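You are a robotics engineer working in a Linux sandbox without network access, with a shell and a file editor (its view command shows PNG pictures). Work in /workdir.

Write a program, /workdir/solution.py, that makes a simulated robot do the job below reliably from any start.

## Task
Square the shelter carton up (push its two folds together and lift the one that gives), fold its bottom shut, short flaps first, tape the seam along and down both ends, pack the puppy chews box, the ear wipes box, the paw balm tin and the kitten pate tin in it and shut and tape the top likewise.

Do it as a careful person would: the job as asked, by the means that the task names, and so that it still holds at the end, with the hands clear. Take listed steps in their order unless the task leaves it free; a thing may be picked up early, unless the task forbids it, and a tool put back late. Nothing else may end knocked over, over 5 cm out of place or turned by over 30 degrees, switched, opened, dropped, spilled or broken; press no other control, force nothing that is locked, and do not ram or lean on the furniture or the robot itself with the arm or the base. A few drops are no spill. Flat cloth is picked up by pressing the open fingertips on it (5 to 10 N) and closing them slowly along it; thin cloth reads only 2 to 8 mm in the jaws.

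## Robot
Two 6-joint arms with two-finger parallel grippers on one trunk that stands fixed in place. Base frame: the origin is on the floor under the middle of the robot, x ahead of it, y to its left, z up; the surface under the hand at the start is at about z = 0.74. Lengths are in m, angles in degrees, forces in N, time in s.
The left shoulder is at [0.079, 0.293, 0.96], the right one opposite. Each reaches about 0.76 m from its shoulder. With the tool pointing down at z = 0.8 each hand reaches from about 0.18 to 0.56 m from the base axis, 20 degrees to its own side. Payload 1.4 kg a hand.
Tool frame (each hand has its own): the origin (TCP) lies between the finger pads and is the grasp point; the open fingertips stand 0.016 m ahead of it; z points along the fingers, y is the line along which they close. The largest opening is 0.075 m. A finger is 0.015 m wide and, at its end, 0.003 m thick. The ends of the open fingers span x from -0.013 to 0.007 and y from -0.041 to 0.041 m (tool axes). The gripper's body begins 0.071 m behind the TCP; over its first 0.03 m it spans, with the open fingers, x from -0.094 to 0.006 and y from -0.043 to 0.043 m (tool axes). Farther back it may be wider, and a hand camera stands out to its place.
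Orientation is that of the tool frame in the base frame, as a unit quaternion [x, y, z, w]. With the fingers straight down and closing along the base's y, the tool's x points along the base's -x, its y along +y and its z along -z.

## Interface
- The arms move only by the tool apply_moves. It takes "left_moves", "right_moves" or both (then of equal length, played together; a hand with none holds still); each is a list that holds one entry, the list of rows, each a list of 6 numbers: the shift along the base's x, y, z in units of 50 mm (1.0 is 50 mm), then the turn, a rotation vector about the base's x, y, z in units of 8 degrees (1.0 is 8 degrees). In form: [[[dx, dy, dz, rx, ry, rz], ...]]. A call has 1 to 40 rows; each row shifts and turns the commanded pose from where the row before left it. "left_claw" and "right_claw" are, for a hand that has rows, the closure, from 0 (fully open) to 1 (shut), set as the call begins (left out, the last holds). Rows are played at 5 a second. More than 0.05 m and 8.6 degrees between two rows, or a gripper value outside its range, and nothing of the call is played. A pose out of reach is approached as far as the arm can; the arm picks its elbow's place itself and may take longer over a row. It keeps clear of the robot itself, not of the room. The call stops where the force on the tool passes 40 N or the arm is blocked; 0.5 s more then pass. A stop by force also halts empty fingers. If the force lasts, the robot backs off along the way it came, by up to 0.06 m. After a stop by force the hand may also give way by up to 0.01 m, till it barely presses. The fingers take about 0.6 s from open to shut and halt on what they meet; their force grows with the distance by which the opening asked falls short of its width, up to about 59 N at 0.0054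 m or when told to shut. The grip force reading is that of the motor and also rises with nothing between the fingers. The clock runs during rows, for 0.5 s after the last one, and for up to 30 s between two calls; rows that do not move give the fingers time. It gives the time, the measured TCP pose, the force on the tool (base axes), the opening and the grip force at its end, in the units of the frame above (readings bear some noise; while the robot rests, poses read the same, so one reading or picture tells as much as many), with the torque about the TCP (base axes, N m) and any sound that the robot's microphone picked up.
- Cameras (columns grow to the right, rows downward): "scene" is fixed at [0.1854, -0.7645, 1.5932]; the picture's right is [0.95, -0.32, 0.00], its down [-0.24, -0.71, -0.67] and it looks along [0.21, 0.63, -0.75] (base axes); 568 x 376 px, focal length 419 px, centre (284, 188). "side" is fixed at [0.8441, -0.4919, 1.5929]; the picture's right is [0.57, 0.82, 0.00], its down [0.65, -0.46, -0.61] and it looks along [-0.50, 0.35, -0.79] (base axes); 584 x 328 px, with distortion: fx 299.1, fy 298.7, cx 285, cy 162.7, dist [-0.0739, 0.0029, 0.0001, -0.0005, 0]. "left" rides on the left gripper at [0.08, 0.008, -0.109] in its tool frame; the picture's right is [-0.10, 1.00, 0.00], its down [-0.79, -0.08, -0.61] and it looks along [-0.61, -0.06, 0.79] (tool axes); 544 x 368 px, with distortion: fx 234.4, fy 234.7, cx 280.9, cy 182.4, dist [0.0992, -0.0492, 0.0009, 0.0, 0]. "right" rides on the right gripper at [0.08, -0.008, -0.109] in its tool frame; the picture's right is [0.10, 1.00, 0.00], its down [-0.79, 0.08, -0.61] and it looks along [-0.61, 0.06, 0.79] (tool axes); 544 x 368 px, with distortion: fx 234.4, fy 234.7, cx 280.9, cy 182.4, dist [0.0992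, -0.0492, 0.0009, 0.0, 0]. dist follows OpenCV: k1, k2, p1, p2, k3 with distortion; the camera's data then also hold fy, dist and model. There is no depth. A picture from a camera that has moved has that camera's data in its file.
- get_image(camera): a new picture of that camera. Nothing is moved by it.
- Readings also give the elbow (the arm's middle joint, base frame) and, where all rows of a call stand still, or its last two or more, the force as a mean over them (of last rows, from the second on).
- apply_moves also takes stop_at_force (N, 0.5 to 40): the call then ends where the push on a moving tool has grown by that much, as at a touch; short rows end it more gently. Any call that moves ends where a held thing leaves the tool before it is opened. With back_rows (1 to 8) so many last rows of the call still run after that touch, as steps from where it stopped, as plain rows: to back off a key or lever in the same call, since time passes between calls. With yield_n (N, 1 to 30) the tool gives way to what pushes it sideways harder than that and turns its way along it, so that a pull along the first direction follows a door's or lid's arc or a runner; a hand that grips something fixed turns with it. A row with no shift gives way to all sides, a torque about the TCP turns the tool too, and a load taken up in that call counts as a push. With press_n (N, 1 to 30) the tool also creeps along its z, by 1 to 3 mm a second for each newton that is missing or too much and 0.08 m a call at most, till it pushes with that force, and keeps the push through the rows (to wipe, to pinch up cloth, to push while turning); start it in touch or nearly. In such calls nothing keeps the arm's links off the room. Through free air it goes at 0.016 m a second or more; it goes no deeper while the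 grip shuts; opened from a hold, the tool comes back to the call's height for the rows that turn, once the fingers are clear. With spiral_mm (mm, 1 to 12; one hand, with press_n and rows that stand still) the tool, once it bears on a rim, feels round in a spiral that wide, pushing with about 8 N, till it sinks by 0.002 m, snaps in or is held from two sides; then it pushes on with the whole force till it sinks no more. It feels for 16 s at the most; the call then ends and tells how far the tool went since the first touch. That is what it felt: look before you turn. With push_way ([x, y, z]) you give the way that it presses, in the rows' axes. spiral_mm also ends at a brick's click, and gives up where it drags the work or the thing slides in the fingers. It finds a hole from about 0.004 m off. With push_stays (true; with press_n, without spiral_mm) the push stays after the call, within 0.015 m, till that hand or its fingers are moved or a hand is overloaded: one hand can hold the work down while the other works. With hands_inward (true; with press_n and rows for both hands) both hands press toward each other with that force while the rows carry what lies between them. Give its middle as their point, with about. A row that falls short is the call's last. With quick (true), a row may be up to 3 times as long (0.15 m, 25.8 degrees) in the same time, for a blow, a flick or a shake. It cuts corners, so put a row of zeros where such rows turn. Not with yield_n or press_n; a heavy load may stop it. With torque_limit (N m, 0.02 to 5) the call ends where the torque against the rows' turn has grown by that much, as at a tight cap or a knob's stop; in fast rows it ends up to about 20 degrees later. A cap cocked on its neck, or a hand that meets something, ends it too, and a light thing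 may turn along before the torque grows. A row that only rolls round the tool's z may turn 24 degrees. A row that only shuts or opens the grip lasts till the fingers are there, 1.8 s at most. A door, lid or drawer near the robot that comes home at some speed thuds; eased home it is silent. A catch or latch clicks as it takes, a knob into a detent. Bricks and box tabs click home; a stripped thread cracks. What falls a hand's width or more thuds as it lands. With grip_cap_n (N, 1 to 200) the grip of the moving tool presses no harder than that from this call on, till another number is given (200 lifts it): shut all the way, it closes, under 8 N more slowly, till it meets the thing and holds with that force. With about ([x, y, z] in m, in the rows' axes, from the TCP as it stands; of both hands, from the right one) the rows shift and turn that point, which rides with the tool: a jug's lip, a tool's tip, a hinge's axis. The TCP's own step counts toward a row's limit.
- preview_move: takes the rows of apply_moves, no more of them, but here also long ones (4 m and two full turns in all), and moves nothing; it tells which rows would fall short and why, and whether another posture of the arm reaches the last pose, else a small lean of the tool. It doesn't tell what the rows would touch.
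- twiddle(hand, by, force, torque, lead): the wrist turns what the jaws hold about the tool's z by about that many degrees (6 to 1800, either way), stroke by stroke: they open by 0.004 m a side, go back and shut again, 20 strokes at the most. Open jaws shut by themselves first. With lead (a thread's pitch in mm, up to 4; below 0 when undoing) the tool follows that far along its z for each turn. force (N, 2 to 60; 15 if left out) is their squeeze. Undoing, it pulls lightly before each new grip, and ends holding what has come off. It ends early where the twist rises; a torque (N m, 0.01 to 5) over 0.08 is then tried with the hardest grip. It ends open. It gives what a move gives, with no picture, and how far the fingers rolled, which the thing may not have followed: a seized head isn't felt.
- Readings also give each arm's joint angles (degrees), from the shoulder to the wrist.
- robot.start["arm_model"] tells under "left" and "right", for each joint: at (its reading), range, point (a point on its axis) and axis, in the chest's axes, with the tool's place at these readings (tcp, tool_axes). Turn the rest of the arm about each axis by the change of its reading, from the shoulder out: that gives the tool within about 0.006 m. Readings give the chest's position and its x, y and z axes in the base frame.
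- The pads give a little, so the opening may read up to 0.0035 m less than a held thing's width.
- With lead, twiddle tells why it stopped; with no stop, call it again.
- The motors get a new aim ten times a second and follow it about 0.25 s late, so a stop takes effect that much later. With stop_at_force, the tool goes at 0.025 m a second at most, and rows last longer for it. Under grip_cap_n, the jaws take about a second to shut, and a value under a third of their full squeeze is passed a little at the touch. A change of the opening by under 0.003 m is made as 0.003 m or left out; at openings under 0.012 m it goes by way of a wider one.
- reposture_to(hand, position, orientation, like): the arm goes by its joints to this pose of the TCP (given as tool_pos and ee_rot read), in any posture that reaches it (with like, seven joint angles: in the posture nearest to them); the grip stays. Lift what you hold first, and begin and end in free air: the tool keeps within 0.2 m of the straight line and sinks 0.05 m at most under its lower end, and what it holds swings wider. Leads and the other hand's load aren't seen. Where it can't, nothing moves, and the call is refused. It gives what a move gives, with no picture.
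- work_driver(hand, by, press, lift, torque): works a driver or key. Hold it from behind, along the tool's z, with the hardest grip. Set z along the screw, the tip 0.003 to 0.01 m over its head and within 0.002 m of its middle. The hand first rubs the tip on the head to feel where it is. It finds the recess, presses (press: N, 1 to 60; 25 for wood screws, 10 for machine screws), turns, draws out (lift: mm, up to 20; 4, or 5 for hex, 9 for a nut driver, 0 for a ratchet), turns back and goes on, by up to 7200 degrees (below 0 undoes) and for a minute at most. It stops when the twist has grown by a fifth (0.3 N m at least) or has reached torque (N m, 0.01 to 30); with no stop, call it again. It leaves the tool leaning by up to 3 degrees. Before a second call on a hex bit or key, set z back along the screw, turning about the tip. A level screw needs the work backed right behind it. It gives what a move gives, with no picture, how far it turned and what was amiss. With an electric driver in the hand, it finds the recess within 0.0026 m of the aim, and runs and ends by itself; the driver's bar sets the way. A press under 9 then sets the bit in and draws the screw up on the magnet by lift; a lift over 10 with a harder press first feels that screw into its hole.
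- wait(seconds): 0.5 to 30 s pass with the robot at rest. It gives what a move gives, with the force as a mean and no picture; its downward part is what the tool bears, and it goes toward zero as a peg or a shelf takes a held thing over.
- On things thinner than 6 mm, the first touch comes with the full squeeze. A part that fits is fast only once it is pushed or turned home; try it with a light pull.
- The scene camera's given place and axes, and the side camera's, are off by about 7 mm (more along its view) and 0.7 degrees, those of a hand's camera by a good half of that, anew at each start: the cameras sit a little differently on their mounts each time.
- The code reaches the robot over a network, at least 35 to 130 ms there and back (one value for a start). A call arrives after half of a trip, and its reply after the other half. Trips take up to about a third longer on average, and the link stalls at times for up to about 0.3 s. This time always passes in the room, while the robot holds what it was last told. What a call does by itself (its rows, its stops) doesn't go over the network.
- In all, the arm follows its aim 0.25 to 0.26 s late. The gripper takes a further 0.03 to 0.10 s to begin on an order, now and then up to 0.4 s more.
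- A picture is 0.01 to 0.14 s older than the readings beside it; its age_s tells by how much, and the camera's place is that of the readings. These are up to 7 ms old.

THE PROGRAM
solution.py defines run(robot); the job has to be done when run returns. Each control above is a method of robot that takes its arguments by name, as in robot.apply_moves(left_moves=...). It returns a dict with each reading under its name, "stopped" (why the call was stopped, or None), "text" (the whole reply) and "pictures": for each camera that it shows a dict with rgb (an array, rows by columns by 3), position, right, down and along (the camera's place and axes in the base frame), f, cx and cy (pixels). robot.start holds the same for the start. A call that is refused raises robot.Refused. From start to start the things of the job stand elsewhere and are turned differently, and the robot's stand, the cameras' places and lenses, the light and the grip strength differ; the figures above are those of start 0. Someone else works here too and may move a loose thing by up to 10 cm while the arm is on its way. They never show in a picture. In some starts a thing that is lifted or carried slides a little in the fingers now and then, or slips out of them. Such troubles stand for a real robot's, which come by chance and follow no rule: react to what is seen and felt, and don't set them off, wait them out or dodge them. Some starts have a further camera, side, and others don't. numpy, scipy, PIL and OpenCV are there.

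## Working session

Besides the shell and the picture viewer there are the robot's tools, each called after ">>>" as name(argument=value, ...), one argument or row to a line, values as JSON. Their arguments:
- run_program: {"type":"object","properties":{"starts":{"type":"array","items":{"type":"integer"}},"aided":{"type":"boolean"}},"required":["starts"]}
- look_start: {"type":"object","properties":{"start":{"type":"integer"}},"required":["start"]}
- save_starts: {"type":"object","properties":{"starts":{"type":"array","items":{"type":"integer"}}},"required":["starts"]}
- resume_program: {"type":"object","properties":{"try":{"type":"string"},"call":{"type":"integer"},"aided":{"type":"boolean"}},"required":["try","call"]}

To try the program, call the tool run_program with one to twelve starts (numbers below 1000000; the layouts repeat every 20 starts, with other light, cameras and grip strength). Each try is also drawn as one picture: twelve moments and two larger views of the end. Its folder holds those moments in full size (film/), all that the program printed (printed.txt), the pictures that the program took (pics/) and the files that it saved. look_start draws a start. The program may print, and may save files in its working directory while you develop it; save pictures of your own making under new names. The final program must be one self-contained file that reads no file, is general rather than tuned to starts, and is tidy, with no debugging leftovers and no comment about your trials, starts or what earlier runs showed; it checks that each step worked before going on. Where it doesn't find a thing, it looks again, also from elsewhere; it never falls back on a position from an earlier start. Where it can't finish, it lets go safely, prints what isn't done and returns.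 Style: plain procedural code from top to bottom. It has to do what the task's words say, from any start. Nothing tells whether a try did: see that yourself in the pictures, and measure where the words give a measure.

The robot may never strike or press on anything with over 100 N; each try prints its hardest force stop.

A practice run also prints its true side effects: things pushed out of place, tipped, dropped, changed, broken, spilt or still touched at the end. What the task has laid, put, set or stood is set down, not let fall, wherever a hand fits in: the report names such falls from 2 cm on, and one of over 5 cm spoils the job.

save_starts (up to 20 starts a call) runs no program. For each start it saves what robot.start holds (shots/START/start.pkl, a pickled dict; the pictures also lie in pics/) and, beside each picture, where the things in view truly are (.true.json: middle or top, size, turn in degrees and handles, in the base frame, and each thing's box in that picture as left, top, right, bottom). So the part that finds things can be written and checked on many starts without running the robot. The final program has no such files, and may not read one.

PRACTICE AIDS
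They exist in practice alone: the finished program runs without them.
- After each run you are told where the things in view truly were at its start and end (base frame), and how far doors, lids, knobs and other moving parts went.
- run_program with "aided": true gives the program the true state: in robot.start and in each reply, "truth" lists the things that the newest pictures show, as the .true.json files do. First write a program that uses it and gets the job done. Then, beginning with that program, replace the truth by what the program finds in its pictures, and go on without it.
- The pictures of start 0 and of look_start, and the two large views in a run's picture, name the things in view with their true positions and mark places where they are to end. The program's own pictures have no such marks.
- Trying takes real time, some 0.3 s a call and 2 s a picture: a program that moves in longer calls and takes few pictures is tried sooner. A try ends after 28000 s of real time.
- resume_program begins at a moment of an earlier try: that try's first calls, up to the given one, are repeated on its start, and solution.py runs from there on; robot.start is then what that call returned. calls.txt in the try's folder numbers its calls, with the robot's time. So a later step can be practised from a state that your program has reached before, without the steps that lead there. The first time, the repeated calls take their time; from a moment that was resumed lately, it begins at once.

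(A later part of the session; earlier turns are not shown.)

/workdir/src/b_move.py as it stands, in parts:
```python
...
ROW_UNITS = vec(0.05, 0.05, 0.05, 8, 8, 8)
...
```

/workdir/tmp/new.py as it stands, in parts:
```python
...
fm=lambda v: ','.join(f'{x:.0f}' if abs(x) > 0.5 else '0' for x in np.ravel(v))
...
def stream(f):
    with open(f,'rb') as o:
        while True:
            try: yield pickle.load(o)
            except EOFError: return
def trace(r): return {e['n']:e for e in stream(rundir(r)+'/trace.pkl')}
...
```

```bash
cd /workdir && wc -l src/* && cat src/g_goods.py
```

```text
   269 src/a_base.py
   190 src/b_move.py
   237 src/c_see.py
   149 src/d_survey.py
   145 src/e_things.py
   192 src/f_look.py
   257 src/g_goods.py
   174 src/h_gun.py
   403 src/i_carton.py
   206 src/j_tape.py
    86 src/k_run.py
  2308 total


# ---------------------------------------------------------------- handling the goods

# Where each good goes: to the right of the carton's middle, and away from the robot.
SLOTS = {'puppy chews box': (-0.05, 0.037), 'ear wipes box': (0.039, 0.04),
         'paw balm tin': (-0.04, -0.025), 'kitten pate tin': (0.03, -0.02)}
GRIPS = {'box': 15, 'tin': 25}
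TILTS, LEANS = (0, 10, -10, 20, -20, 30, -30, -42), (0, 8, -8, 15, -15)


def raised(pose, height):
    return pose[0] + height * Z, pose[1]


def drawn_back(pose, distance):
    """The pose moved up between the fingers."""
    closing = pose[1][:, 1]
    return pose[0] + distance * unit(Z - closing[2] * closing), pose[1]


def withdrawn(hand, distance):
    """The hand's pose drawn back by this distance, or by as much of it as the arm can."""
    poses = [drawn_back(tool(hand), share * distance) for share in (1, 0.7, 0.4, 0.2, 0)]
    return next((pose for pose in poses if freedom(hand, pose) > 0), poses[-1])


def hand_on_good(name, place, yaw, tilt, lean=0):
    """The tool's pose on a good: the fingers close along yaw near its top, tilted about that line and leaning along it."""
    half = half_sizes(name)
    R = turn(yaw * Z) @ turn(lean * Y) @ turn(tilt * X) @ frame(-Z, Y)
    return place + (half[2] - 0.011 - 0.4 * half[0] * abs(sin(lean))) * Z - FINGER * R[:, 2], R


def grasp_ease(hand, name, pose):
    """How well a hand can come down to this pose round a good, with room for its open fingers."""
    width, others = 2 * half_sizes(name)[0] + 0.018, things_about(name) + carton_boxes()
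    score = ease(hand, [pose, drawn_back(pose, 0.05)], width, others)
    return score if score < 0 else min(score, box_gaps(arm_balls(hand, *pose, width), boxes(*others)).min() / 0.008 + 0.5)


def grasps(hand, name, place, R, tilts, leans=(0,)):
    """The ways to take a good that lies at this pose, the best first: score, hand, yaw, tilt and lean of each."""
    yaws = atan(R[1, 0], R[0, 0]) + np.arange(0, 360, 20 if is_round(name) else 180)
    return sorted(((min(grasp_ease(hand, name, hand_on_good(name, place, yaw, tilt, lean)), 2 - abs(tilt - tilts[0]) / 50 - abs(lean) / 25),
                    hand, yaw, tilt, lean) for yaw, tilt, lean in itertools.product(yaws, tilts, leans)), reverse=True)


def good_balls(name, place, yaw):
    half = half_sizes(name)
    corners = np.column_stack([block(half - 0.013) * (0.7 if is_round(name) else 1), np.full(8, 0.013)])
    return placed(np.vstack([corners, corners * [1, 0, 1, 1]]), place, turn(yaw * Z))


def pick(name, hand, *style):
    """Takes a good from the table, if a last look shows it still in its place; tells whether the hand has it."""
    place, width = STATE['things'][name][0], 2 * half_sizes(name)[0]
    rest(OTHER[hand])
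    travel(hand, drawn_back(hand_on_good(name, place, *style), 0.055), claw=claw_for(width + 0.018))
    if not spot(photograph(hand), name, place, 0.15) or np.linalg.norm(STATE['things'][name][0] - place) > 0.016:
        return False
    place = (place + STATE['things'][name][0]) / 2
    pose = hand_on_good(name, place, *style)
    if move({hand: [drawn_back(pose, 0.03), pose]}, step=0.016) and np.linalg.norm(tool(hand)[0] - pose[0]) < 0.008:
        grip(hand, 1, pause=6, grip_cap_n=GRIPS[name.split()[-1]])
        if holds(hand, width) and opening(hand) < width + 0.005 + 0.02 * abs(sin(style[2])):
            take_up(hand, name, width, good_balls(name, place, style[0]))
            move({hand: [drawn_back(pose, 0.045)]}, step=0.016)
            return True
    grip(hand, claw_for(width + 0.018))
    move({hand: [drawn_back(pose, 0.055)]})
    return False


def free_places(name, near, yaws, zones, within=0.35):
    """Places on the table, the nearest first, each with a yaw at which a good is clear of the other things and of the zones."""
    cells = GRID[::4, ::4][on_work_strip(GRID[::4, ::4], 0.035)]
    shape = boxes(*things_about(name), *carton_boxes(), *STATE['room'][1:], CLUTTER, *zones)
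    for cell in sorted(cells[np.linalg.norm(cells - near[:2], axis=1) < within], key=lambda cell: np.linalg.norm(cell - near[:2])):
        place = vec(*cell, TABLE + half_sizes(name)[2])
        yield from ((place, yaw) for yaw in yaws if box_gaps(good_balls(name, place, yaw), shape).min() > 0.015)


def drag_good(name):
    """Drags a good under the shut fingertips to where a hand can take it well; tells whether there was a way to try."""
    (start, R), others = STATE['things'][name], things_about(name) + carton_boxes()
    yaw, shape = atan(R[1, 0], R[0, 0]), boxes(*others, *STATE['room'][1:])

    def way(place, hand, *style):
        axes, pull = hand_on_good(name, place, *style)[1], 2 * unit(place - start) - 5 * Z
        return [touch(hand, point + (half_sizes(name)[2] + up) * Z, axes, force) for point, up, force in
                ((start, 0.04, 0 * Z), (start, 0.002, 0 * Z), (start, 0, -5 * Z), (place, 0, pull), (place, 0.002, 0 * Z), (place, 0.04, 0 * Z))]

    for place, _ in free_places(name, start, [yaw], (), 0.12):
        passed = np.vstack([good_balls(name, point, yaw) for point in np.linspace(start, place, 5)[1:]])
        if (np.linalg.norm(place - start) > 0.025 and box_gaps(passed, shape).min() > 0.003
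                and any(grasps(hand, name, place, R, TILTS)[0][0] > 1 for hand in SIDE)):
            score, hand, *style = max((min(ease(style[0], way(place, *style), things=others), 2 - abs(style[2]) / 40), *style)
                                      for style in itertools.product(SIDE, range(0, 360, 30), TILTS))
            if score > 0.3:
                rest(OTHER[hand])
                travel(hand, way(place, hand, *style)[0], claw=1)
                move({hand: way(place, hand, *style)[1:]}, step=0.01)
                STATE['things'][name] = place, R
                look_at(name)
                return True
    return False


def setting_down(name, place, yaw, tip, *style):
    """The tool's pose that sets a good down; one that stands on edge is tipped that far, so that it settles on its face."""
    half, R = half_sizes(name), turn(yaw * Z)
    (p, axes), swing = hand_on_good(name, 0 * Z, yaw, *style), turn(tip * R[:, 1])
    middle = place + R @ [-half[2] * sin(tip), 0, half[2] * (cos(tip) - 1) + half[0] * abs(sin(tip))]
    return middle + swing @ p, swing @ axes


def shift_good(name, near, zones=(), suits=lambda place, R: True):
    """Tries once to lay a good flat at a free place near a point, one that suits; tells whether there was a way to try."""
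    options = sorted(grasp for hand in SIDE for grasp in grasps(hand, name, *STATE['things'][name], TILTS, LEANS))
    options = {(hand, tilt): (score, hand, yaw, tilt, lean) for score, hand, yaw, tilt, lean in options if score > 0.2}
    if not options:
        return drag_good(name)
    plans = ((grasp, place, yaw, tip) for grasp in sorted(options.values(), reverse=True)
             for place, yaw in free_places(name, near, grasp[2] + vec(*sorted(range(-150, 181, 30), key=abs)), zones)
             for tip in ([0] if STATE['lies'][name] == FLAT else (45, -45))
             if grasp_ease(grasp[1], name, setting_down(name, place, yaw, tip, *grasp[3:])) >= 0.9 and suits(place, turn(yaw * Z)))
    plan = next(plans, None)
    if plan is None:
        return False
    (_, hand, *style), place, yaw, tip = plan
    picked = pick(name, hand, *style)
    if picked:
        pose = setting_down(name, place, yaw, tip, *style[1:])
        travel(hand, raised(pose, 0.045))
        move({hand: [raised(pose, height) for height in (0.014, 0.01, 0.006, 0.002)]}, step=0.016)
        release(0.01)
        STATE['things'][name], STATE['lies'][name] = (vec(*place[:2], TABLE + GOODS[name][1][2]), turn(yaw * Z)), FLAT
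        move({hand: [drawn_back(pose, 0.06)]})
    if tip or not picked:
        look_at(name)
    return True


def free_slot(name):
    """A good's own slot, or the nearest place to it that is clear of what already lies in the carton."""
    half, own = half_sizes(name), vec(*SLOTS[name])

    def cost(slot):
        along, across = np.abs(STATE['taken'] - slot).T
        overlaps = np.maximum(half[1] + 0.015 - along[across < half[0] - 0.004], 0)
        return overlaps.sum() / 3 + np.linalg.norm(slot - own)

    return min((vec(right, away) for right in np.arange(-0.055, 0.056, 0.001) for away in (own[1], 0.015 - own[1])), key=cost)


def way_in(name, right, away):
    """The score, tilt and poses with which the right hand can best lower a good to a slot between the upright flaps.

    It comes in upright over the seam and leans out to the slot on the way down."""
    carton, half = STATE['carton'], half_sizes(name)
    along, across = seam_axes(carton)
    place = carton['middle'] + right * along + (CARD + half[2] + 0.009 - HALF_HEIGHT) * Z
    walls, ways = boxes(*carton_boxes()), []
    skews = (0, -8, 8, -16, 16) if is_round(name) else (0, -6, 6)
    for side, skew, tilt, lean in itertools.product((0, 180), skews, range(-18, 25, 6), range(-20, 21, 5)):
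        way = [hand_on_good(name, place + share * away * across + height * Z, heading(carton) + side + skew, tilt, share * lean - (1 - share) * 8 * cos(side))
               for height, share in ((0.18, 0), (0.1, 0.5), (0.04, 1), (0, 1))]
        score = ease('right', way[::3], 0.06)
        if score > 0:
            balls = np.vstack([arm_balls('right', *pose, 2 * half[0] + 0.004) for pose in way[1:]])
            score = min(score, 0.5 + box_gaps(balls, walls).min() / 0.02)
        ways.append((score, tilt, way))
    return max(ways, key=lambda way: way[0])


def look_inside():
    """Looks down into the carton and notes which cells of its floor are taken; tells which goods show there by their colour."""
    carton = STATE['carton']
    floor = vec(*carton['middle'][:2], TABLE)
    cells = (GRID - floor[:2]) @ np.array(seam_axes(carton))[:, :2].T
    rest('left')
    pics = look_from('right', floor, around(floor, heading(carton) - 90, 88, 0.38), claw=0)
    taken, *colours, _ = top_view(pics, 0.037, 'print', *(colour for colour, _ in GOODS.values()))
    taken *= (np.abs(cells) < (HALF_LENGTH, HALF_WIDTH)).all(2)
    STATE['taken'] = cells[cv2.morphologyEx(cv2.morphologyEx(taken, cv2.MORPH_CLOSE, disc(0.01)), cv2.MORPH_OPEN, disc(0.005)) > 0]
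    return [name for name, colour in zip(GOODS, colours) if (colour * taken).sum() * CELL ** 2 > 0.00025]


def in_carton(name):
    """Whether a good has joined those in the carton: its colour shows there, or more of the floor is taken than before."""
    before = len(STATE['taken'])
    return name in look_inside() or (len(STATE['taken']) - before) * CELL ** 2 > 0.001


def find_again(name, below):
    """Finds a good that has left the hand above this point; if it has landed in the carton, it stays there."""
    STATE['things'][name] = vec(*below[:2], TABLE + 0.02), np.eye(3)
    STATE['fallen'].add(name)
    by_carton = np.linalg.norm((below - STATE['carton']['middle'])[:2]) < 0.25
    if by_carton:
        look_at_carton()
    if by_carton and upper_end(STATE['carton']) == 'top' and in_carton(name):
        del STATE['things'][name]
    else:
        look_at(name)


def lower_in(name, way):
    """Sets the good in the right hand down on the carton's floor and looks whether it is there."""
    travel('right', way[0])
    if move({'right': way[1:-1]}, step=0.02):
        move({'right': way[-1:]}, step=0.01, stop_at_force=15)
    if np.linalg.norm(tool('right')[0] - way[-1][0]) > 0.035:
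        move({'right': [pose for pose in way[::-1] if pose[0][2] > tool('right')[0][2]]})
        raise Displaced('the way into the carton is blocked')
    release(0.008)
    move({'right': way[-2::-1]})
    if name not in STATE['fallen'] and not in_carton(name):
        find_again(name, way[-1][0])


def bring_within_reach(name, tilts, need):
    """Moves a good to where the right hand can take it, or else moves another good out of the way of that."""
    handy = STATE['bench'] + [-0.065, 0.21, 0]
    if not shift_good(name, handy, suits=lambda p, R: grasps('right', name, p, R, tilts)[0][0] > need + 0.5):
        zones = [(handy, np.eye(3), (0.07, 0.11, 0.1)), (STATE['things'][name][0], np.eye(3), (0.09, 0.09, 0.1))]
        gaps = {other: box_gaps(np.r_[p, 0.04][None], boxes(*zones)).min() for other, (p, _) in STATE['things'].items() if other not in (name, GUN)}
        any(shift_good(other, STATE['things'][other][0], zones) for other in sorted(gaps, key=gaps.get) if gaps[other] < 0)


def pack(name):
    """Puts a good into the carton with the right hand; if need be it is first brought within that hand's reach.

    The longer that takes, the more awkward a hold will do."""
    if name not in STATE['things']:
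        return
    look_inside()
    look_at(name)
    for tries in range(14):
        if STATE['lies'][name] != FLAT and tries < 4 and shift_good(name, STATE['things'][name][0]):
            continue
        ways = (way_in(name, *slot) for slot in np.linspace(free_slot(name), SLOTS[name], 3))
        _, tilt, way = choose(ways, lambda way: way[0] > 0.1, 'reach into the carton')
        tilts = tilt - math.copysign(6, tilt) * vec(0, 1, -1, 2, -2, 3, -3, 4)[:4 + max(0, tries - 2)]
        need = np.interp(tries, (2, 8), (0.7, 0.1))
        score, *grasp = grasps('right', name, *STATE['things'][name], tilts, LEANS[:1 + tries // 3 * 2])[0]
        if score < need:
            bring_within_reach(name, tilts, need)
            continue
        check_carton(0.007)
        if pick(name, *grasp):
            lower_in(name, way)
        if name not in STATE['things']:
            return
        look_at(name)
    raise Failed(f'the {name} could not be packed')
```

```bash
cd /workdir && cat src/a_base.py src/b_move.py
```

```text
"""Sets the shelter carton up, tapes its bottom, packs the four goods and tapes its top.

Lengths are in metres, angles in degrees. The arms are calibrated against their cameras first; from
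then on all poses are true poses in the base frame, and only move() and tool() deal with the readings.
"""
import contextlib
import functools
import itertools
import math

import cv2
import numpy as np
from scipy.spatial.transform import Rotation

X, Y, Z = np.eye(3)
SIDE = {'left': 1.0, 'right': -1.0}
OTHER = {'left': 'right', 'right': 'left'}
TABLE = 0.74
STATE = {}


class Failed(Exception):
    """A step could not be done."""


class NoPosture(Failed):
    """The arms cannot do a step where the things now are."""


class Slipped(Failed):
    """A thing has slipped out of the fingers."""


class Displaced(Failed):
    """The carton is no longer where it was seen."""


# ---------------------------------------------------------------- geometry

def vec(*values):
    return np.array(values, float)


def unit(v):
    return v / np.linalg.norm(v, axis=-1, keepdims=True)


def sin(angle):
    return math.sin(math.radians(angle))


def cos(angle):
    return math.cos(math.radians(angle))


def tan(angle):
    return math.tan(math.radians(angle))


def atan(y, x):
    return math.degrees(math.atan2(y, x))


def wrap(angle, period=360):
    return (angle + period / 2) % period - period / 2


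def turn(rotation):
    """The matrix of a rotation vector."""
    return cv2.Rodrigues(np.radians(rotation))[0]


def turn_between(start, end):
    return np.degrees(Rotation.from_matrix(end @ start.T).as_rotvec())


def frame(z, x):
    """Axes whose z is the given one and whose x lies nearest to the given one."""
    z = unit(z)
    x = unit(x - z * (x @ z))
    return np.column_stack([x, np.cross(z, x), z])


def nudged(p, R, change):
    """A pose shifted and turned in its own axes."""
    return p + R @ change[:3], R @ turn(change[3:])


def block(half, middle=0 * Z):
    return middle + half * np.array(list(itertools.product((-1, 1), repeat=3)))


def drum(radius, heights, middle=0 * Z):
    return middle + np.array([(radius * cos(a), radius * sin(a), z) for a in range(0, 360, 15) for z in heights])


def solve(misfit, x, spread, rounds, trust=1.0):
    """Robust least squares for unknowns that are expected within spread of zero."""
    for _ in range(rounds):
        r = misfit(x)
        J = np.stack([(misfit(x + 1e-3 * d) - r) / 1e-3 for d in np.diag(spread)], 1)
        weight = trust / (1 + r * r)
        x = x - spread * np.linalg.solve((J.T * weight) @ J + np.eye(len(x)), J.T @ (weight * r) + x / spread)
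    return x


# ---------------------------------------------------------------- arm model

Q_LOW = vec(-148, -88, 25, -88, 2, -118)
Q_HIGH = vec(173, 118, 175, 88, 178, 118)
UPPER, FORE, FORE_UP, WRIST, HAND, CRANK, FINGER = 0.264, 0.245, 0.06, 0.0739, 0.1664, 0.044, 0.016
SAG = vec(0, 0, 0, 0.45, 0.45, 0.45)
GIVE = vec(0.174, 0.174, 0.143, 4.18, 4.24, 5.21) + SAG


def chain(hand, q):
    """The tool's place and axes at these joint angles, with a point on each joint's axis and that axis."""
    s = SIDE[hand]
    root = vec(0.06, 0.3 * s, 0.96)
    R1 = turn(-s * q[0] * Z)
    R2 = R1 @ turn(q[1] * Y)
    R3 = R2 @ turn(q[2] * Y)
    R4 = R3 @ turn(q[3] * Y)
    R = R4 @ turn(-s * (q[4] - 90) * X) @ turn(-s * q[5] * Z)
    shoulder = root + 0.02 * R1[:, 0]
    elbow = shoulder + UPPER * R2[:, 2]
    wrist = elbow + R3 @ [-FORE_UP, 0, FORE]
    knuckle = wrist + WRIST * R4[:, 2]
    points = np.array([root, shoulder, elbow, wrist, knuckle, knuckle])
    axes = np.array([-s * Z, R1[:, 1], R1[:, 1], R1[:, 1], -s * R4[:, 0], -s * R[:, 2]])
    return knuckle + R @ [CRANK, 0, HAND], R, points, axes


def joints_for(hand, p, R):
    """The joint angles of a tool pose; beyond the arm's length the elbow comes out below its limit."""
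    s = SIDE[hand]
    w = p - R @ [CRANK, 0, HAND] - [0.06, 0.3 * s, 0.96]
    swing = atan(w[1], w[0])
    R = turn(-swing * Z) @ R
    pitch = (atan(R[0, 2], R[2, 2]) + 30) % 360 - 30
    R = turn(-pitch * Y) @ R
    side = atan(-R[1, 2], R[2, 2])
    R = turn(-side * X) @ R
    out, up = math.hypot(w[0], w[1]) - 0.02 - WRIST * sin(pitch), w[2] - WRIST * cos(pitch)
    fore = math.hypot(FORE, FORE_UP)
    stretch = (out * out + up * up - UPPER ** 2 - fore ** 2) / (2 * UPPER * fore)
    bend = math.degrees(math.acos(max(-1.0, min(1.0, stretch))))
    lift = atan(out, up) - atan(fore * sin(bend), UPPER + fore * cos(bend))
    elbow = bend + atan(FORE_UP, FORE)
    return vec(-s * swing, lift, elbow, pitch - lift - elbow, 90 - s * side, -s * atan(R[1, 0], R[0, 0]))


def joint_torques(links, forces):
    """The torques that forces, each given with its point, put on the joints."""
    return sum((links[3] * np.cross(point - links[2], force)).sum(1) for force, point in forces)


def droop(hand, q):
    """How far the wrist's joints sag under the gripper's weight, unseen by the readings."""
    links = chain(hand, q)
    motor = links[2][4] + 0.05 * SIDE[hand] * links[3][4]
    body = links[0] + links[1] @ [-0.04, 0, -0.1]
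    return SAG * joint_torques(links, [(-4.6 * Z, motor), (-3.9 * Z, links[2][4]), (-6.9 * Z, body)]) * [1, 1, 1, 1, 1, 0]


def read_pose(hand, reading):
    return np.array(reading[hand + '_tool_pos']), Rotation.from_quat(reading[hand + '_ee_rot']).as_matrix()


def motor_angles(hand, p, R):
    """The joint readings at which the tool truly has this pose."""
    arm = STATE['arms'][hand]
    q = joints_for(hand, p - arm['shift'], R)
    return q - arm['offsets'] - droop(hand, q)


def true_pose(hand, q):
    """The true pose of the tool at these joint readings."""
    arm = STATE['arms'][hand]
    q = q + arm['offsets']
    p, R = chain(hand, q + droop(hand, q))[:2]
    return p + arm['shift'], R


def tool(hand):
    """Where the tool is now; the load that keeps the joints off their aim also bends them unseen."""
    q, aim = (joints_for(hand, *pose) for pose in (read_pose(hand, STATE['reading']), STATE['aim'][hand]))
    return true_pose(hand, q + (q - aim) * SAG / (GIVE - SAG))


def fingertip(hand):
    p, R = tool(hand)
    return p + FINGER * R[:, 2]


def opening(hand):
    return STATE['reading'][hand + '_gripper_width']


def margin(q):
    """Degrees left to the nearest joint limit."""
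    return min((q - Q_LOW).min(), (Q_HIGH - q).min())


def loaded(hand, p, R, forces):
    """The pose to aim at so that the soft arm stands at p, R while it exerts forces, each at its point."""
    shift = STATE['arms'][hand]['shift']
    q = joints_for(hand, p - shift, R)
    if q[2] < Q_LOW[2]:
        return p, R
    p, R = chain(hand, q + GIVE * joint_torques(chain(hand, q), forces))[:2]
    return p + shift, R


def touch(hand, point, R, force=0 * Z):
    """The pose to aim at so that the fingertips press at point with this force."""
    return loaded(hand, point - FINGER * R[:, 2], R, [(force, point)])


# ---------------------------------------------------------------- free space

def balls_along(a, b, radius_a, radius_b, count):
    return np.linspace([*a, radius_a], [*b, radius_b], count)


@functools.lru_cache(None)
def hand_balls(width):
    """Balls (x, y, z, radius) that cover the gripper and its camera, in the tool's frame."""
    parts = [balls_along((-0.044, 0, -0.12), (-0.044, 0, -0.166), 0.031, 0.031, 3),
             balls_along((0, 0, -0.125), (0.06, 0, -0.12), 0.008, 0.008, 4), [(0.085, 0, -0.118, 0.02)]]
    for s in (-1, 1):
        end, root = s * (width / 2 + 0.002), s * (width / 2 + 0.022)
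        parts += [balls_along((0.001, end, 0.004), (-0.005, root, -0.063), 0.005, 0.009, 6),
                  balls_along((-0.014, end, 0.004), (-0.08, root, -0.064), 0.005, 0.009, 7),
                  balls_along((-0.009, s * 0.028, -0.086), (-0.079, s * 0.028, -0.086), 0.018, 0.018, 4)]
    return np.vstack(parts)


def placed(balls, p, R):
    return np.column_stack([balls[:, :3] @ R.T + p, balls[:, 3]])


def arm_balls(hand, p, R, width):
    """Balls that cover the whole arm at this tool pose."""
    _, _, (_, shoulder, elbow, wrist, knuckle, _), axes = chain(hand, joints_for(hand, p, R))
    fore = wrist - elbow
    bend = elbow + 0.095 * fore + 0.222 * np.cross(fore, axes[2])
    motor = 0.068 * SIDE[hand] * axes[4]
    return np.vstack([placed(hand_balls(round(width, 3)), p, R),
                      balls_along(shoulder, elbow, 0.04, 0.045, 6)[1:], balls_along(bend, wrist, 0.042, 0.038, 7),
                      balls_along(knuckle + motor / 2, knuckle + motor, 0.036, 0.036, 2)])


def boxes(*items):
    """Boxes, each given by its middle, its axes as rows and its half sizes, gathered into three arrays."""
    return [np.array(part, float) for part in zip(*items)]


def box_gaps(balls, shape):
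    """The gap between the balls and each of the boxes."""
    d = np.abs(np.einsum('bkj,nbj->nbk', shape[1], balls[:, None, :3] - shape[0])) - shape[2]
    return (np.linalg.norm(np.maximum(d, 0), axis=2) + np.minimum(d.max(2), 0) - balls[:, None, 3]).min(0)


def ball_gap(a, b):
    return (np.linalg.norm(a[:, None, :3] - b[:, :3], axis=2) - a[:, None, 3] - b[:, 3]).min()


TRUNK = [((0.045, 0, 0.868), np.eye(3), (0.115, 0.45, 0.025)), ((-0.045, 0, 1.3), np.eye(3), (0.04, 0.04, 0.42))]


# ---------------------------------------------------------------- moving

REST = vec(-55, 0, 85, 70, 90, 0)
ROW_UNITS = vec(0.05, 0.05, 0.05, 8, 8, 8)
EMPTY = np.zeros((0, 4))


def play(rows, options):
    """Makes one call to the robot and keeps track of the hands' aims; tells whether all rows were played in full."""
    reading = STATE['reading'] = STATE['robot'].apply_moves(**options, **{f'{hand}_moves': [rows[hand]] for hand in rows})
    through = not reading['stopped'] and not any('out of reach' in key for key in reading)
    for hand in rows:
        p, R = STATE['aim'][hand]
        for row in np.array(rows[hand]) * ROW_UNITS:
            p, R = p + row[:3], turn(row[3:]) @ R
        if not through:
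            p, R = read_pose(hand, reading)
            p, R = touch(hand, p + FINGER * R[:, 2], R, -np.array(reading[hand + '_contact_force']))
            STATE['doubt'][hand] = 1
        STATE['aim'][hand] = p, R
    return through


def holds(hand, width):
    return opening(hand) > width - 0.007 and STATE['reading'][hand + '_grip_force'] > 3


def move(ways, step=0.03, swing=7.0, pause=0, claw=None, **options):
    """Leads the hands through their lists of poses, in step with each other; tells whether they got through."""
    aims = {hand: [STATE['aim'][hand]] for hand in ways}
    for hand, way in ways.items():
        for pose in way:
            q = motor_angles(hand, *pose)
            if margin(q) < -15:
                raise NoPosture(f'the {hand} hand cannot reach its next pose')
            aims[hand].append(chain(hand, np.clip(q, Q_LOW + 0.5, Q_HIGH - 0.5))[:2])
    legs = {hand: [np.r_[b[0] - a[0], turn_between(a[1], b[1])] for a, b in zip(way, way[1:])]
            for hand, way in aims.items()}
    rows = {hand: [] for hand in ways}
    for together in zip(*legs.values()):
        count = 1 + int(max(max(np.linalg.norm(leg[:3]) / step, np.linalg.norm(leg[3:]) / swing) for leg in together))
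        for hand, leg in zip(legs, together):
            rows[hand] += [(leg / count / ROW_UNITS).tolist()] * count
    for hand in ways:
        rows[hand] += [[0.0] * 6] * pause
        if claw is not None:
            options[hand + '_claw'] = claw
    through = all(play({hand: rows[hand][first:first + 40] for hand in ways}, options)
                  for first in range(0, max(map(len, rows.values())), 40))
    load = STATE['load']
    if load and not holds(load['hand'], load['width']):
        raise Slipped(f"the {load['name']} slips out of the fingers")
    return through


def claw_for(width):
    return 1 - min(width / 0.075, 1.0)


def grip(hand, claw, pause=3, **options):
    move({hand: []}, pause=pause, claw=claw, **options)


def take_up(hand, name, width, balls):
    """Notes that a hand has gripped a thing, which these balls cover."""
    p, R = tool(hand)
    STATE['held'][hand] = placed(balls, -R.T @ p, R.T)
    STATE['load'] = dict(hand=hand, name=name, width=width, origin=(p, R), place=STATE['things'].pop(name))


def release(spare):
    """Opens the fingers by this much on what they hold."""
    load, STATE['load'] = STATE['load'], None
    STATE['held'][load['hand']] = EMPTY
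    grip(load['hand'], claw_for(max(load['width'], opening(load['hand'])) + spare))


def body(hand, p, R, width=0.0):
    """Balls that cover the arm and what it holds."""
    return np.vstack([arm_balls(hand, p, R, max(width, opening(hand))), placed(STATE['held'][hand], p, R)])


def clearance(hand, width):
    """Gives a function that tells for a pose the arm's gaps: to each obstacle, to the other arm and to its own shoulder."""
    other, shape = body(OTHER[hand], *tool(OTHER[hand])), boxes(*obstacles())
    shoulder = vec(0.06, 0.3 * SIDE[hand], 0.96, 0.048)[None]

    def gaps(p, R):
        balls = body(hand, p, R, width)
        return np.r_[box_gaps(balls, shape), ball_gap(balls, other), ball_gap(placed(hand_balls(0.0), p, R), shoulder)]

    return gaps


def route(hand, goal, width):
    """A free way by the joints from the hand's present aim to a pose, on which the fingers may open this wide.

    The wrist stays in front of the shoulder's upright axis, and the fingers never point straight up.
    Goods are carried low and over the table where that can be done."""
    start, end, clear = joints_for(hand, *STATE['aim'][hand]), motor_angles(hand, *goal), clearance(hand, width)

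    def gaps(q):
        (p, R), (root, shoulder, *_, knuckle) = true_pose(hand, q), chain(hand, q)[2]
        return np.r_[TABLE + 0.32 - p[2], (p - STATE['edge']) @ STATE['inward'] - 0.02,
                     clear(p, R), (knuckle - root) @ unit(shoulder - root) - 0.03, sin(q[1:4].sum() / 2) - 0.3]

    def kept_low(q):
        p, R = true_pose(hand, q)
        return motor_angles(hand, vec(*p[:2], goal[0][2] + dice.random() * (TABLE + 0.28 - goal[0][2])), R)

    def line(corners, pace):
        return np.vstack([np.linspace(a, b, int(np.abs(b - a).max() / pace) + 2)[1:] for a, b in zip(corners, corners[1:])])

    ends, dice = np.minimum(gaps(start), gaps(end)), np.random.default_rng(0)
    with_good = bool(STATE['load']) and STATE['load']['name'] in GOODS
    for (room, waived), attempt in itertools.product([(0.035, 0)] * with_good + [(0.035, 2), (0.015, 2), (0.015, 2)], range(500)):
        need = np.minimum(ends - 0.004, room)
        shares = np.sort(dice.random((min(attempt, 1 + attempt // 300), 6)), 0)
        corners = start + (end - start) * shares + dice.normal(0, 6 + attempt % 300 / 12, shares.shape)
        corners = [start, *(np.clip(q if waived else kept_low(q), Q_LOW + 8, Q_HIGH - 8) for q in corners), end]
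        if all((gaps(q) >= need)[waived:].all() for q in itertools.chain(corners[1:-1], line(corners, 4))):
            return [true_pose(hand, q) for q in line(corners, 11)]
    raise Failed(f'the {hand} hand finds no free way')


def refine_aim(hand):
    """After a stop the robot's aim is known only roughly; it is averaged from where the hand comes to rest in free air."""
    (p, R), (place, axes), share = STATE['aim'][hand], read_pose(hand, STATE['reading']), STATE['doubt'][hand]
    STATE['aim'][hand] = p + share * (place - p), turn(share * turn_between(R, axes)) @ R
    STATE['doubt'][hand] = share / (1 + share) * (share > 0.15)


def travel(hand, goal, claw=None):
    """Takes a hand through free air to a pose; fingers that are to be shut there are shut first."""
    if claw == 1 and opening(hand) > 0.01:
        grip(hand, 1, grip_cap_n=200)
    for _ in range(3):
        through = move({hand: route(hand, goal, 0 if claw is None else 0.075 * (1 - claw))}, step=0.045, swing=8.4, claw=claw)
        if through and STATE['doubt'][hand] and not len(STATE['held'][hand]):
            refine_aim(hand)
            move({hand: [goal]})
        p, R = tool(hand)
        if through or np.linalg.norm(p - goal[0]) < 0.012:
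            return
        move({hand: [(p + 0.02 * (X + Z), R)]})
    raise Failed(f'the {hand} hand was stopped on its way')


def rest(hand):
    if np.abs(joints_for(hand, *STATE['aim'][hand]) - REST).max() > 1:
        travel(hand, true_pose(hand, REST))


def aimed_arm(hand, pose, width=0.0):
    """Balls that cover the arm where the robot itself reckons it to be when it is aimed at a pose."""
    return arm_balls(hand, *chain(hand, motor_angles(hand, *pose))[:2], width)


def freedom(hand, pose, width=0.0):
    """How freely the arm can be aimed at a pose: by its joint limits, and by the distance that it keeps from its trunk."""
    score = margin(motor_angles(hand, *pose)) / 8
    return score if score < 0 else min(score, (box_gaps(aimed_arm(hand, pose, width), boxes(*TRUNK)).min() - 0.014) / 0.012)


def ease(hand, poses, width=0.0, things=()):
    """How well a hand can take all these poses: 1 or more with room to spare, below 0 not at all."""
    others, worst = boxes(*TRUNK, *STATE['room'], *things), np.inf
    for p, R in poses:
        worst = min(worst, freedom(hand, (p, R), width))
        if worst < 0:
            break
        balls = arm_balls(hand, p, R, width)
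        worst = min(worst, box_gaps(balls[np.linalg.norm(balls[:, :3] - p, axis=1) > 0.05], others).min() / 0.008)
    return worst


def choose(options, score, what):
    """The first of the options that scores 1, else the best that is possible at all."""
    best, best_score = None, 0.1
    for option in options:
        value = score(option)
        if value >= 1:
            return option
        if value > best_score:
            best, best_score = option, value
    if best is None:
        raise NoPosture(f'no posture to {what}')
    return best
```

```bash
cd /workdir && cat tmp/new.py | head -60; ls runs/100_start521; grep -n "stop_at_force" runs/100_start521/log.txt | cut -c1-400 | head
```

```text
import pickle, json, glob, sys, os, time
for f in sorted(glob.glob('/workdir/src/*.py')): exec(open(f).read())
np.set_printoptions(precision=4, suppress=True, linewidth=200)
fm=lambda v: ','.join(f'{x:.0f}' if abs(x) > 0.5 else '0' for x in np.ravel(v))
def load_start(s): return pickle.load(open(f'/workdir/shots/{s}/start.pkl','rb'))
def start_truth(s):
    d={}
    for f in glob.glob(f'/workdir/shots/{s}/pics/*.true.json'):
        for t in json.load(open(f))['things']: d[t['name'].replace('shelter carton ','')]=t
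    return d
class Fake: pass
def fresh(st):
    r=Fake(); r.start=st; STATE.clear()
    STATE.update(robot=r,reading=st,arms={h:dict(offsets=np.zeros(6),shift=np.zeros(3)) for h in SIDE},mounts={n:np.zeros(6) for n in st['pictures']},held={h:np.zeros((0,4)) for h in SIDE},aim={h:read_pose(h,st) for h in SIDE},things={})
def old_shot(f):
    f=f.rsplit('.',1)[0]; d=pickle.load(open(f+'.pkl','rb')); p=d['pic']; p['rgb']=cv2.imread(f+'.png')[...,::-1].copy(); STATE['reading']=d['last']; return prepared(f.split('_')[-1],p)
def rundir(r): return sorted(glob.glob('/workdir/runs/'+(r.replace('_','_start') if '_' in r else r+'_*')))[0]
def stream(f):
    with open(f,'rb') as o:
        while True:
            try: yield pickle.load(o)
            except EOFError: return
def trace(r): return {e['n']:e for e in stream(rundir(r)+'/trace.pkl')}
def at_call(r,n):
    st=[e for e in stream(rundir(r)+'/states.pkl') if e[0]<=n][-1][2]; tr=trace(r); STATE.clear(); STATE.update(fallen=set(),lies={n:FLAT for n in (*GOODS,GUN)}); STATE.update(st,reading=tr[max(k for k in tr if k<=n)]['r'])
def shot(r,n):
    f=glob.glob(f'{rundir(r)}/s{n:03d}_*.pkl')[0]; d=pickle.load(open(f,'rb')); STATE.clear(); STATE.update(fallen=set(),lies={n:FLAT for n in (*GOODS,GUN)}); STATE.update(d['state'],reading=d['reading'])
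    p=prepared(d['pic']['name'],dict(d['pic'],rgb=cv2.imread(f[:-3]+'png')[...,::-1].copy())); p['tr']=d['tr']; p['true']=d['carton']; return p
calls.txt
film
film.png
log.txt
pics
printed.txt
s000_left.pkl
s000_left.png
s000_right.pkl
s000_right.png
s000_scene.pkl
s000_scene.png
s000_side.pkl
s000_side.png
s004_left.pkl
s004_left.png
s006_left.pkl
s006_left.png
s008_left.pkl
s008_left.png
s010_left.pkl
s010_left.png
s012_left.pkl
s012_left.png
s014_left.pkl
s014_left.png
s016_left.pkl
s016_left.png
s018_left.pkl
s018_left.png
s022_right.pkl
s022_right.png
s024_right.pkl
s024_right.png
s026_right.pkl
s026_right.png
s028_right.pkl
s028_right.png
s030_right.pkl
s030_right.png
s032_right.pkl
s032_right.png
s034_right.pkl
s034_right.png
s036_right.pkl
s036_right.png
s038_scene.pkl
s038_scene.png
s039_side.pkl
s039_side.png
s041_left.pkl
s041_left.png
s043_left.pkl
s043_left.png
s045_left.pkl
s045_left.png
s047_right.pkl
s047_right.png
s058_left.pkl
s058_left.png
s068_right.pkl
s068_right.png
s077_right.pkl
s077_right.png
s079_left.pkl
s079_left.png
s080_scene.pkl
s080_scene.png
s085_scene.pkl
s085_scene.png
s090_right.pkl
s090_right.png
s092_left.pkl
s092_left.png
s093_scene.pkl
s093_scene.png
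s096_scene.pkl
s096_scene.png
s113_left.pkl
s113_left.png
s115_right.pkl
s115_right.png
s116_scene.pkl
s116_scene.png
s119_scene.pkl
s119_scene.png
s133_right.pkl
s133_right.png
s135_left.pkl
s135_left.png
s136_scene.pkl
s136_scene.png
s138_right.pkl
s138_right.png
s140_left.pkl
s140_left.png
s141_scene.pkl
s141_scene.png
s144_scene.pkl
s144_scene.png
s160_right.pkl
s160_right.png
s162_left.pkl
s162_left.png
s163_scene.pkl
s163_scene.png
s166_scene.pkl
s166_scene.png
s171_right.pkl
s171_right.png
s173_left.pkl
s173_left.png
s174_scene.pkl
s174_scene.png
s177_scene.pkl
s177_scene.png
s183_right.pkl
s183_right.png
s185_left.pkl
s185_left.png
s186_scene.pkl
s186_scene.png
s189_scene.pkl
s189_scene.png
s203_left.pkl
s203_left.png
s205_right.pkl
s205_right.png
s206_scene.pkl
s206_scene.png
s208_right.pkl
s208_right.png
s215_scene.pkl
s215_scene.png
s217_left.pkl
s217_left.png
s219_left.pkl
s219_left.png
s262_right.pkl
s262_right.png
s264_left.pkl
s264_left.png
s265_scene.pkl
s265_scene.png
s267_right.pkl
s267_right.png
s271_scene.pkl
s271_scene.png
s287_right.pkl
s287_right.png
s289_left.pkl
s289_left.png
s290_scene.pkl
s290_scene.png
s293_scene.pkl
s293_scene.png
s309_right.pkl
s309_right.png
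s311_left.pkl
s311_left.png
s312_scene.pkl
s312_scene.png
s315_right.pkl
s315_right.png
s317_right.pkl
s317_right.png
s319_right.pkl
s319_right.png
s324_right.pkl
s324_right.png
s326_right.pkl
s326_right.png
s334_scene.pkl
s334_scene.png
s336_right.pkl
s336_right.png
s346_right.pkl
s346_right.png
s348_right.pkl
s348_right.png
s351_left.pkl
s351_left.png
s353_left.pkl
s353_left.png
s361_scene.pkl
s361_scene.png
s363_left.pkl
s363_left.png
s365_right.pkl
s365_right.png
s366_scene.pkl
s366_scene.png
s369_right.pkl
s369_right.png
s371_right.pkl
s371_right.png
s372_scene.pkl
s372_scene.png
s374_right.pkl
s374_right.png
s379_right.pkl
s379_right.png
s380_scene.pkl
s380_scene.png
s382_right.pkl
s382_right.png
s387_right.pkl
s387_right.png
s388_scene.pkl
s388_scene.png
s390_right.pkl
s390_right.png
s401_right.pkl
s401_right.png
s404_right.pkl
s404_right.png
s408_left.pkl
s408_left.png
s409_scene.pkl
s409_scene.png
s413_right.pkl
s413_right.png
s424_right.pkl
s424_right.png
s427_right.pkl
s427_right.png
s430_right.pkl
s430_right.png
s431_scene.pkl
s431_scene.png
s433_right.pkl
s433_right.png
s444_right.pkl
s444_right.png
s450_scene.pkl
s450_scene.png
s458_right.pkl
s458_right.png
s460_left.pkl
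s460_left.png
s461_scene.pkl
s461_scene.png
s465_scene.pkl
s465_scene.png
s472_right.pkl
s472_right.png
s474_left.pkl
s474_left.png
s475_scene.pkl
s475_scene.png
s479_scene.pkl
s479_scene.png
s493_left.pkl
s493_left.png
s496_right.pkl
s496_right.png
s497_scene.pkl
s497_scene.png
s499_right.pkl
s499_right.png
s506_scene.pkl
s506_scene.png
s508_left.pkl
s508_left.png
s510_left.pkl
s510_left.png
s554_right.pkl
s554_right.png
s556_left.pkl
s556_left.png
s557_scene.pkl
s557_scene.png
s559_left.pkl
s559_left.png
s561_right.pkl
s561_right.png
s562_scene.pkl
s562_scene.png
s564_right.pkl
s564_right.png
s566_right.pkl
s566_right.png
s576_right.pkl
s576_right.png
solution.py
states.pkl
sum.txt
trace.pkl
```

```bash
cd /workdir && cat > tmp/li.py <<'E'
exec(open('/workdir/tmp/new.py').read())
tr=trace('100_521')
k=sorted(tr)[400]
e=tr[k]; print({a:(type(b).__name__, (list(b)[:25] if isinstance(b,dict) else '')) for a,b in e.items()})
E
python3 tmp/li.py | cut -c1-1500
```

```text
{'n': ('int', ''), 'k': ('dict', ['right_moves', 'left_moves']), 'r': ('dict', ['stopped', 'clock', 'left_tool_pos', 'left_ee_rot', 'left_contact_force', 'left_ft_torque', 'left_gripper_width', 'left_grip_force', 'left_joint angles', 'left_elbow', 'right_tool_pos', 'right_ee_rot', 'right_contact_force', 'right_ft_torque', 'right_gripper_width', 'right_grip_force', 'right_joint angles', 'right_elbow', "left joints allow a turn about the tool's z of", "right joints allow a turn about the tool's z of", 'chest position', 'chest axes', 'heard', 'truth'])}
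```

```bash
cd /workdir && cat > tmp/li.py <<'E'
exec(open('/workdir/tmp/new.py').read())
for d in sorted(glob.glob('/workdir/runs/100_start*')+glob.glob('/workdir/runs/09[5-9]_start*')):
    if not os.path.exists(d+'/trace.pkl'): continue
    tr={e['n']:e for e in stream(d+'/trace.pkl')}
    for n,e in tr.items():
        if e['k'].get('stop_at_force')==15 and e['r']['stopped'] and n-1 in tr and n+1 in tr:
            r0,r1,r2=tr[n-1]['r'],e['r'],tr[n+1]['r']
            rows=np.array(e['k']['right_moves'][0]).sum(0)*ROW_UNITS
            print(d[-12:],n,'cmd',fm(rows[:3]*1000),'went',fm((np.array(r1['right_tool_pos'])-r0['right_tool_pos'])*1000),'then',fm((np.array(r2['right_tool_pos'])-r1['right_tool_pos'])*1000),'F',fm(r0['right_contact_force']),'|',fm(r1['right_contact_force']),'|',fm(r2['right_contact_force']),'dt %.1f'%(r1['clock']-r0['clock']), r1['stopped'][:150])
E
python3 tmp/li.py | cut -c1-330
```

```text
100_start518 373 cmd 0,0,-40 went 1,-16,-26 then 0,1,0 F -1,0,-1 | 0,1,3 | 1,0,4 dt 2.4 stopped in row 5 (right hand): the force on the tool changed by as much as was asked; the commanded pose now lies on the row's line, as far along as t
100_start519 433 cmd 0,0,-40 went 1,-18,-26 then 0,2,0 F 0,1,-1 | 1,0,4 | 0,1,5 dt 2.2 stopped in row 5 (right hand): the force on the tool changed by as much as was asked; the commanded pose now lies on the row's line, as far along as t
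100_start521 396 cmd 0,0,-40 went 4,-8,-17 then 0,0,0 F 1,0,1 | -2,1,5 | -2,0,5 dt 1.9 stopped in row 4 (right hand): the force on the tool changed by as much as was asked; the commanded pose now lies on the row's line, as far along as t
100_start521 439 cmd 0,0,-40 went 1,-14,-24 then 0,2,0 F -1,0,0 | 0,0,2 | 0,0,2 dt 2.2 stopped in row 5 (right hand): the force on the tool changed by as much as was asked; the commanded pose now lies on the row's line, as far along as t
100_start528 377 cmd 0,0,-40 went 3,-15,-23 then -1,1,1 F -1,0,0 | 1,0,2 | 0,0,1 dt 2.2 stopped in row 5 (right hand): the force on the tool changed by as much as was asked; the commanded pose now lies on the row's line, as far along as t
100_start528 420 cmd 0,0,-40 went 0,-17,-20 then 1,1,0 F -1,0,-2 | 0,1,4 | 1,1,5 dt 1.9 stopped in row 5 (right hand): the force on the tool changed by as much as was asked; the commanded pose now lies on the row's line, as far along as t
```

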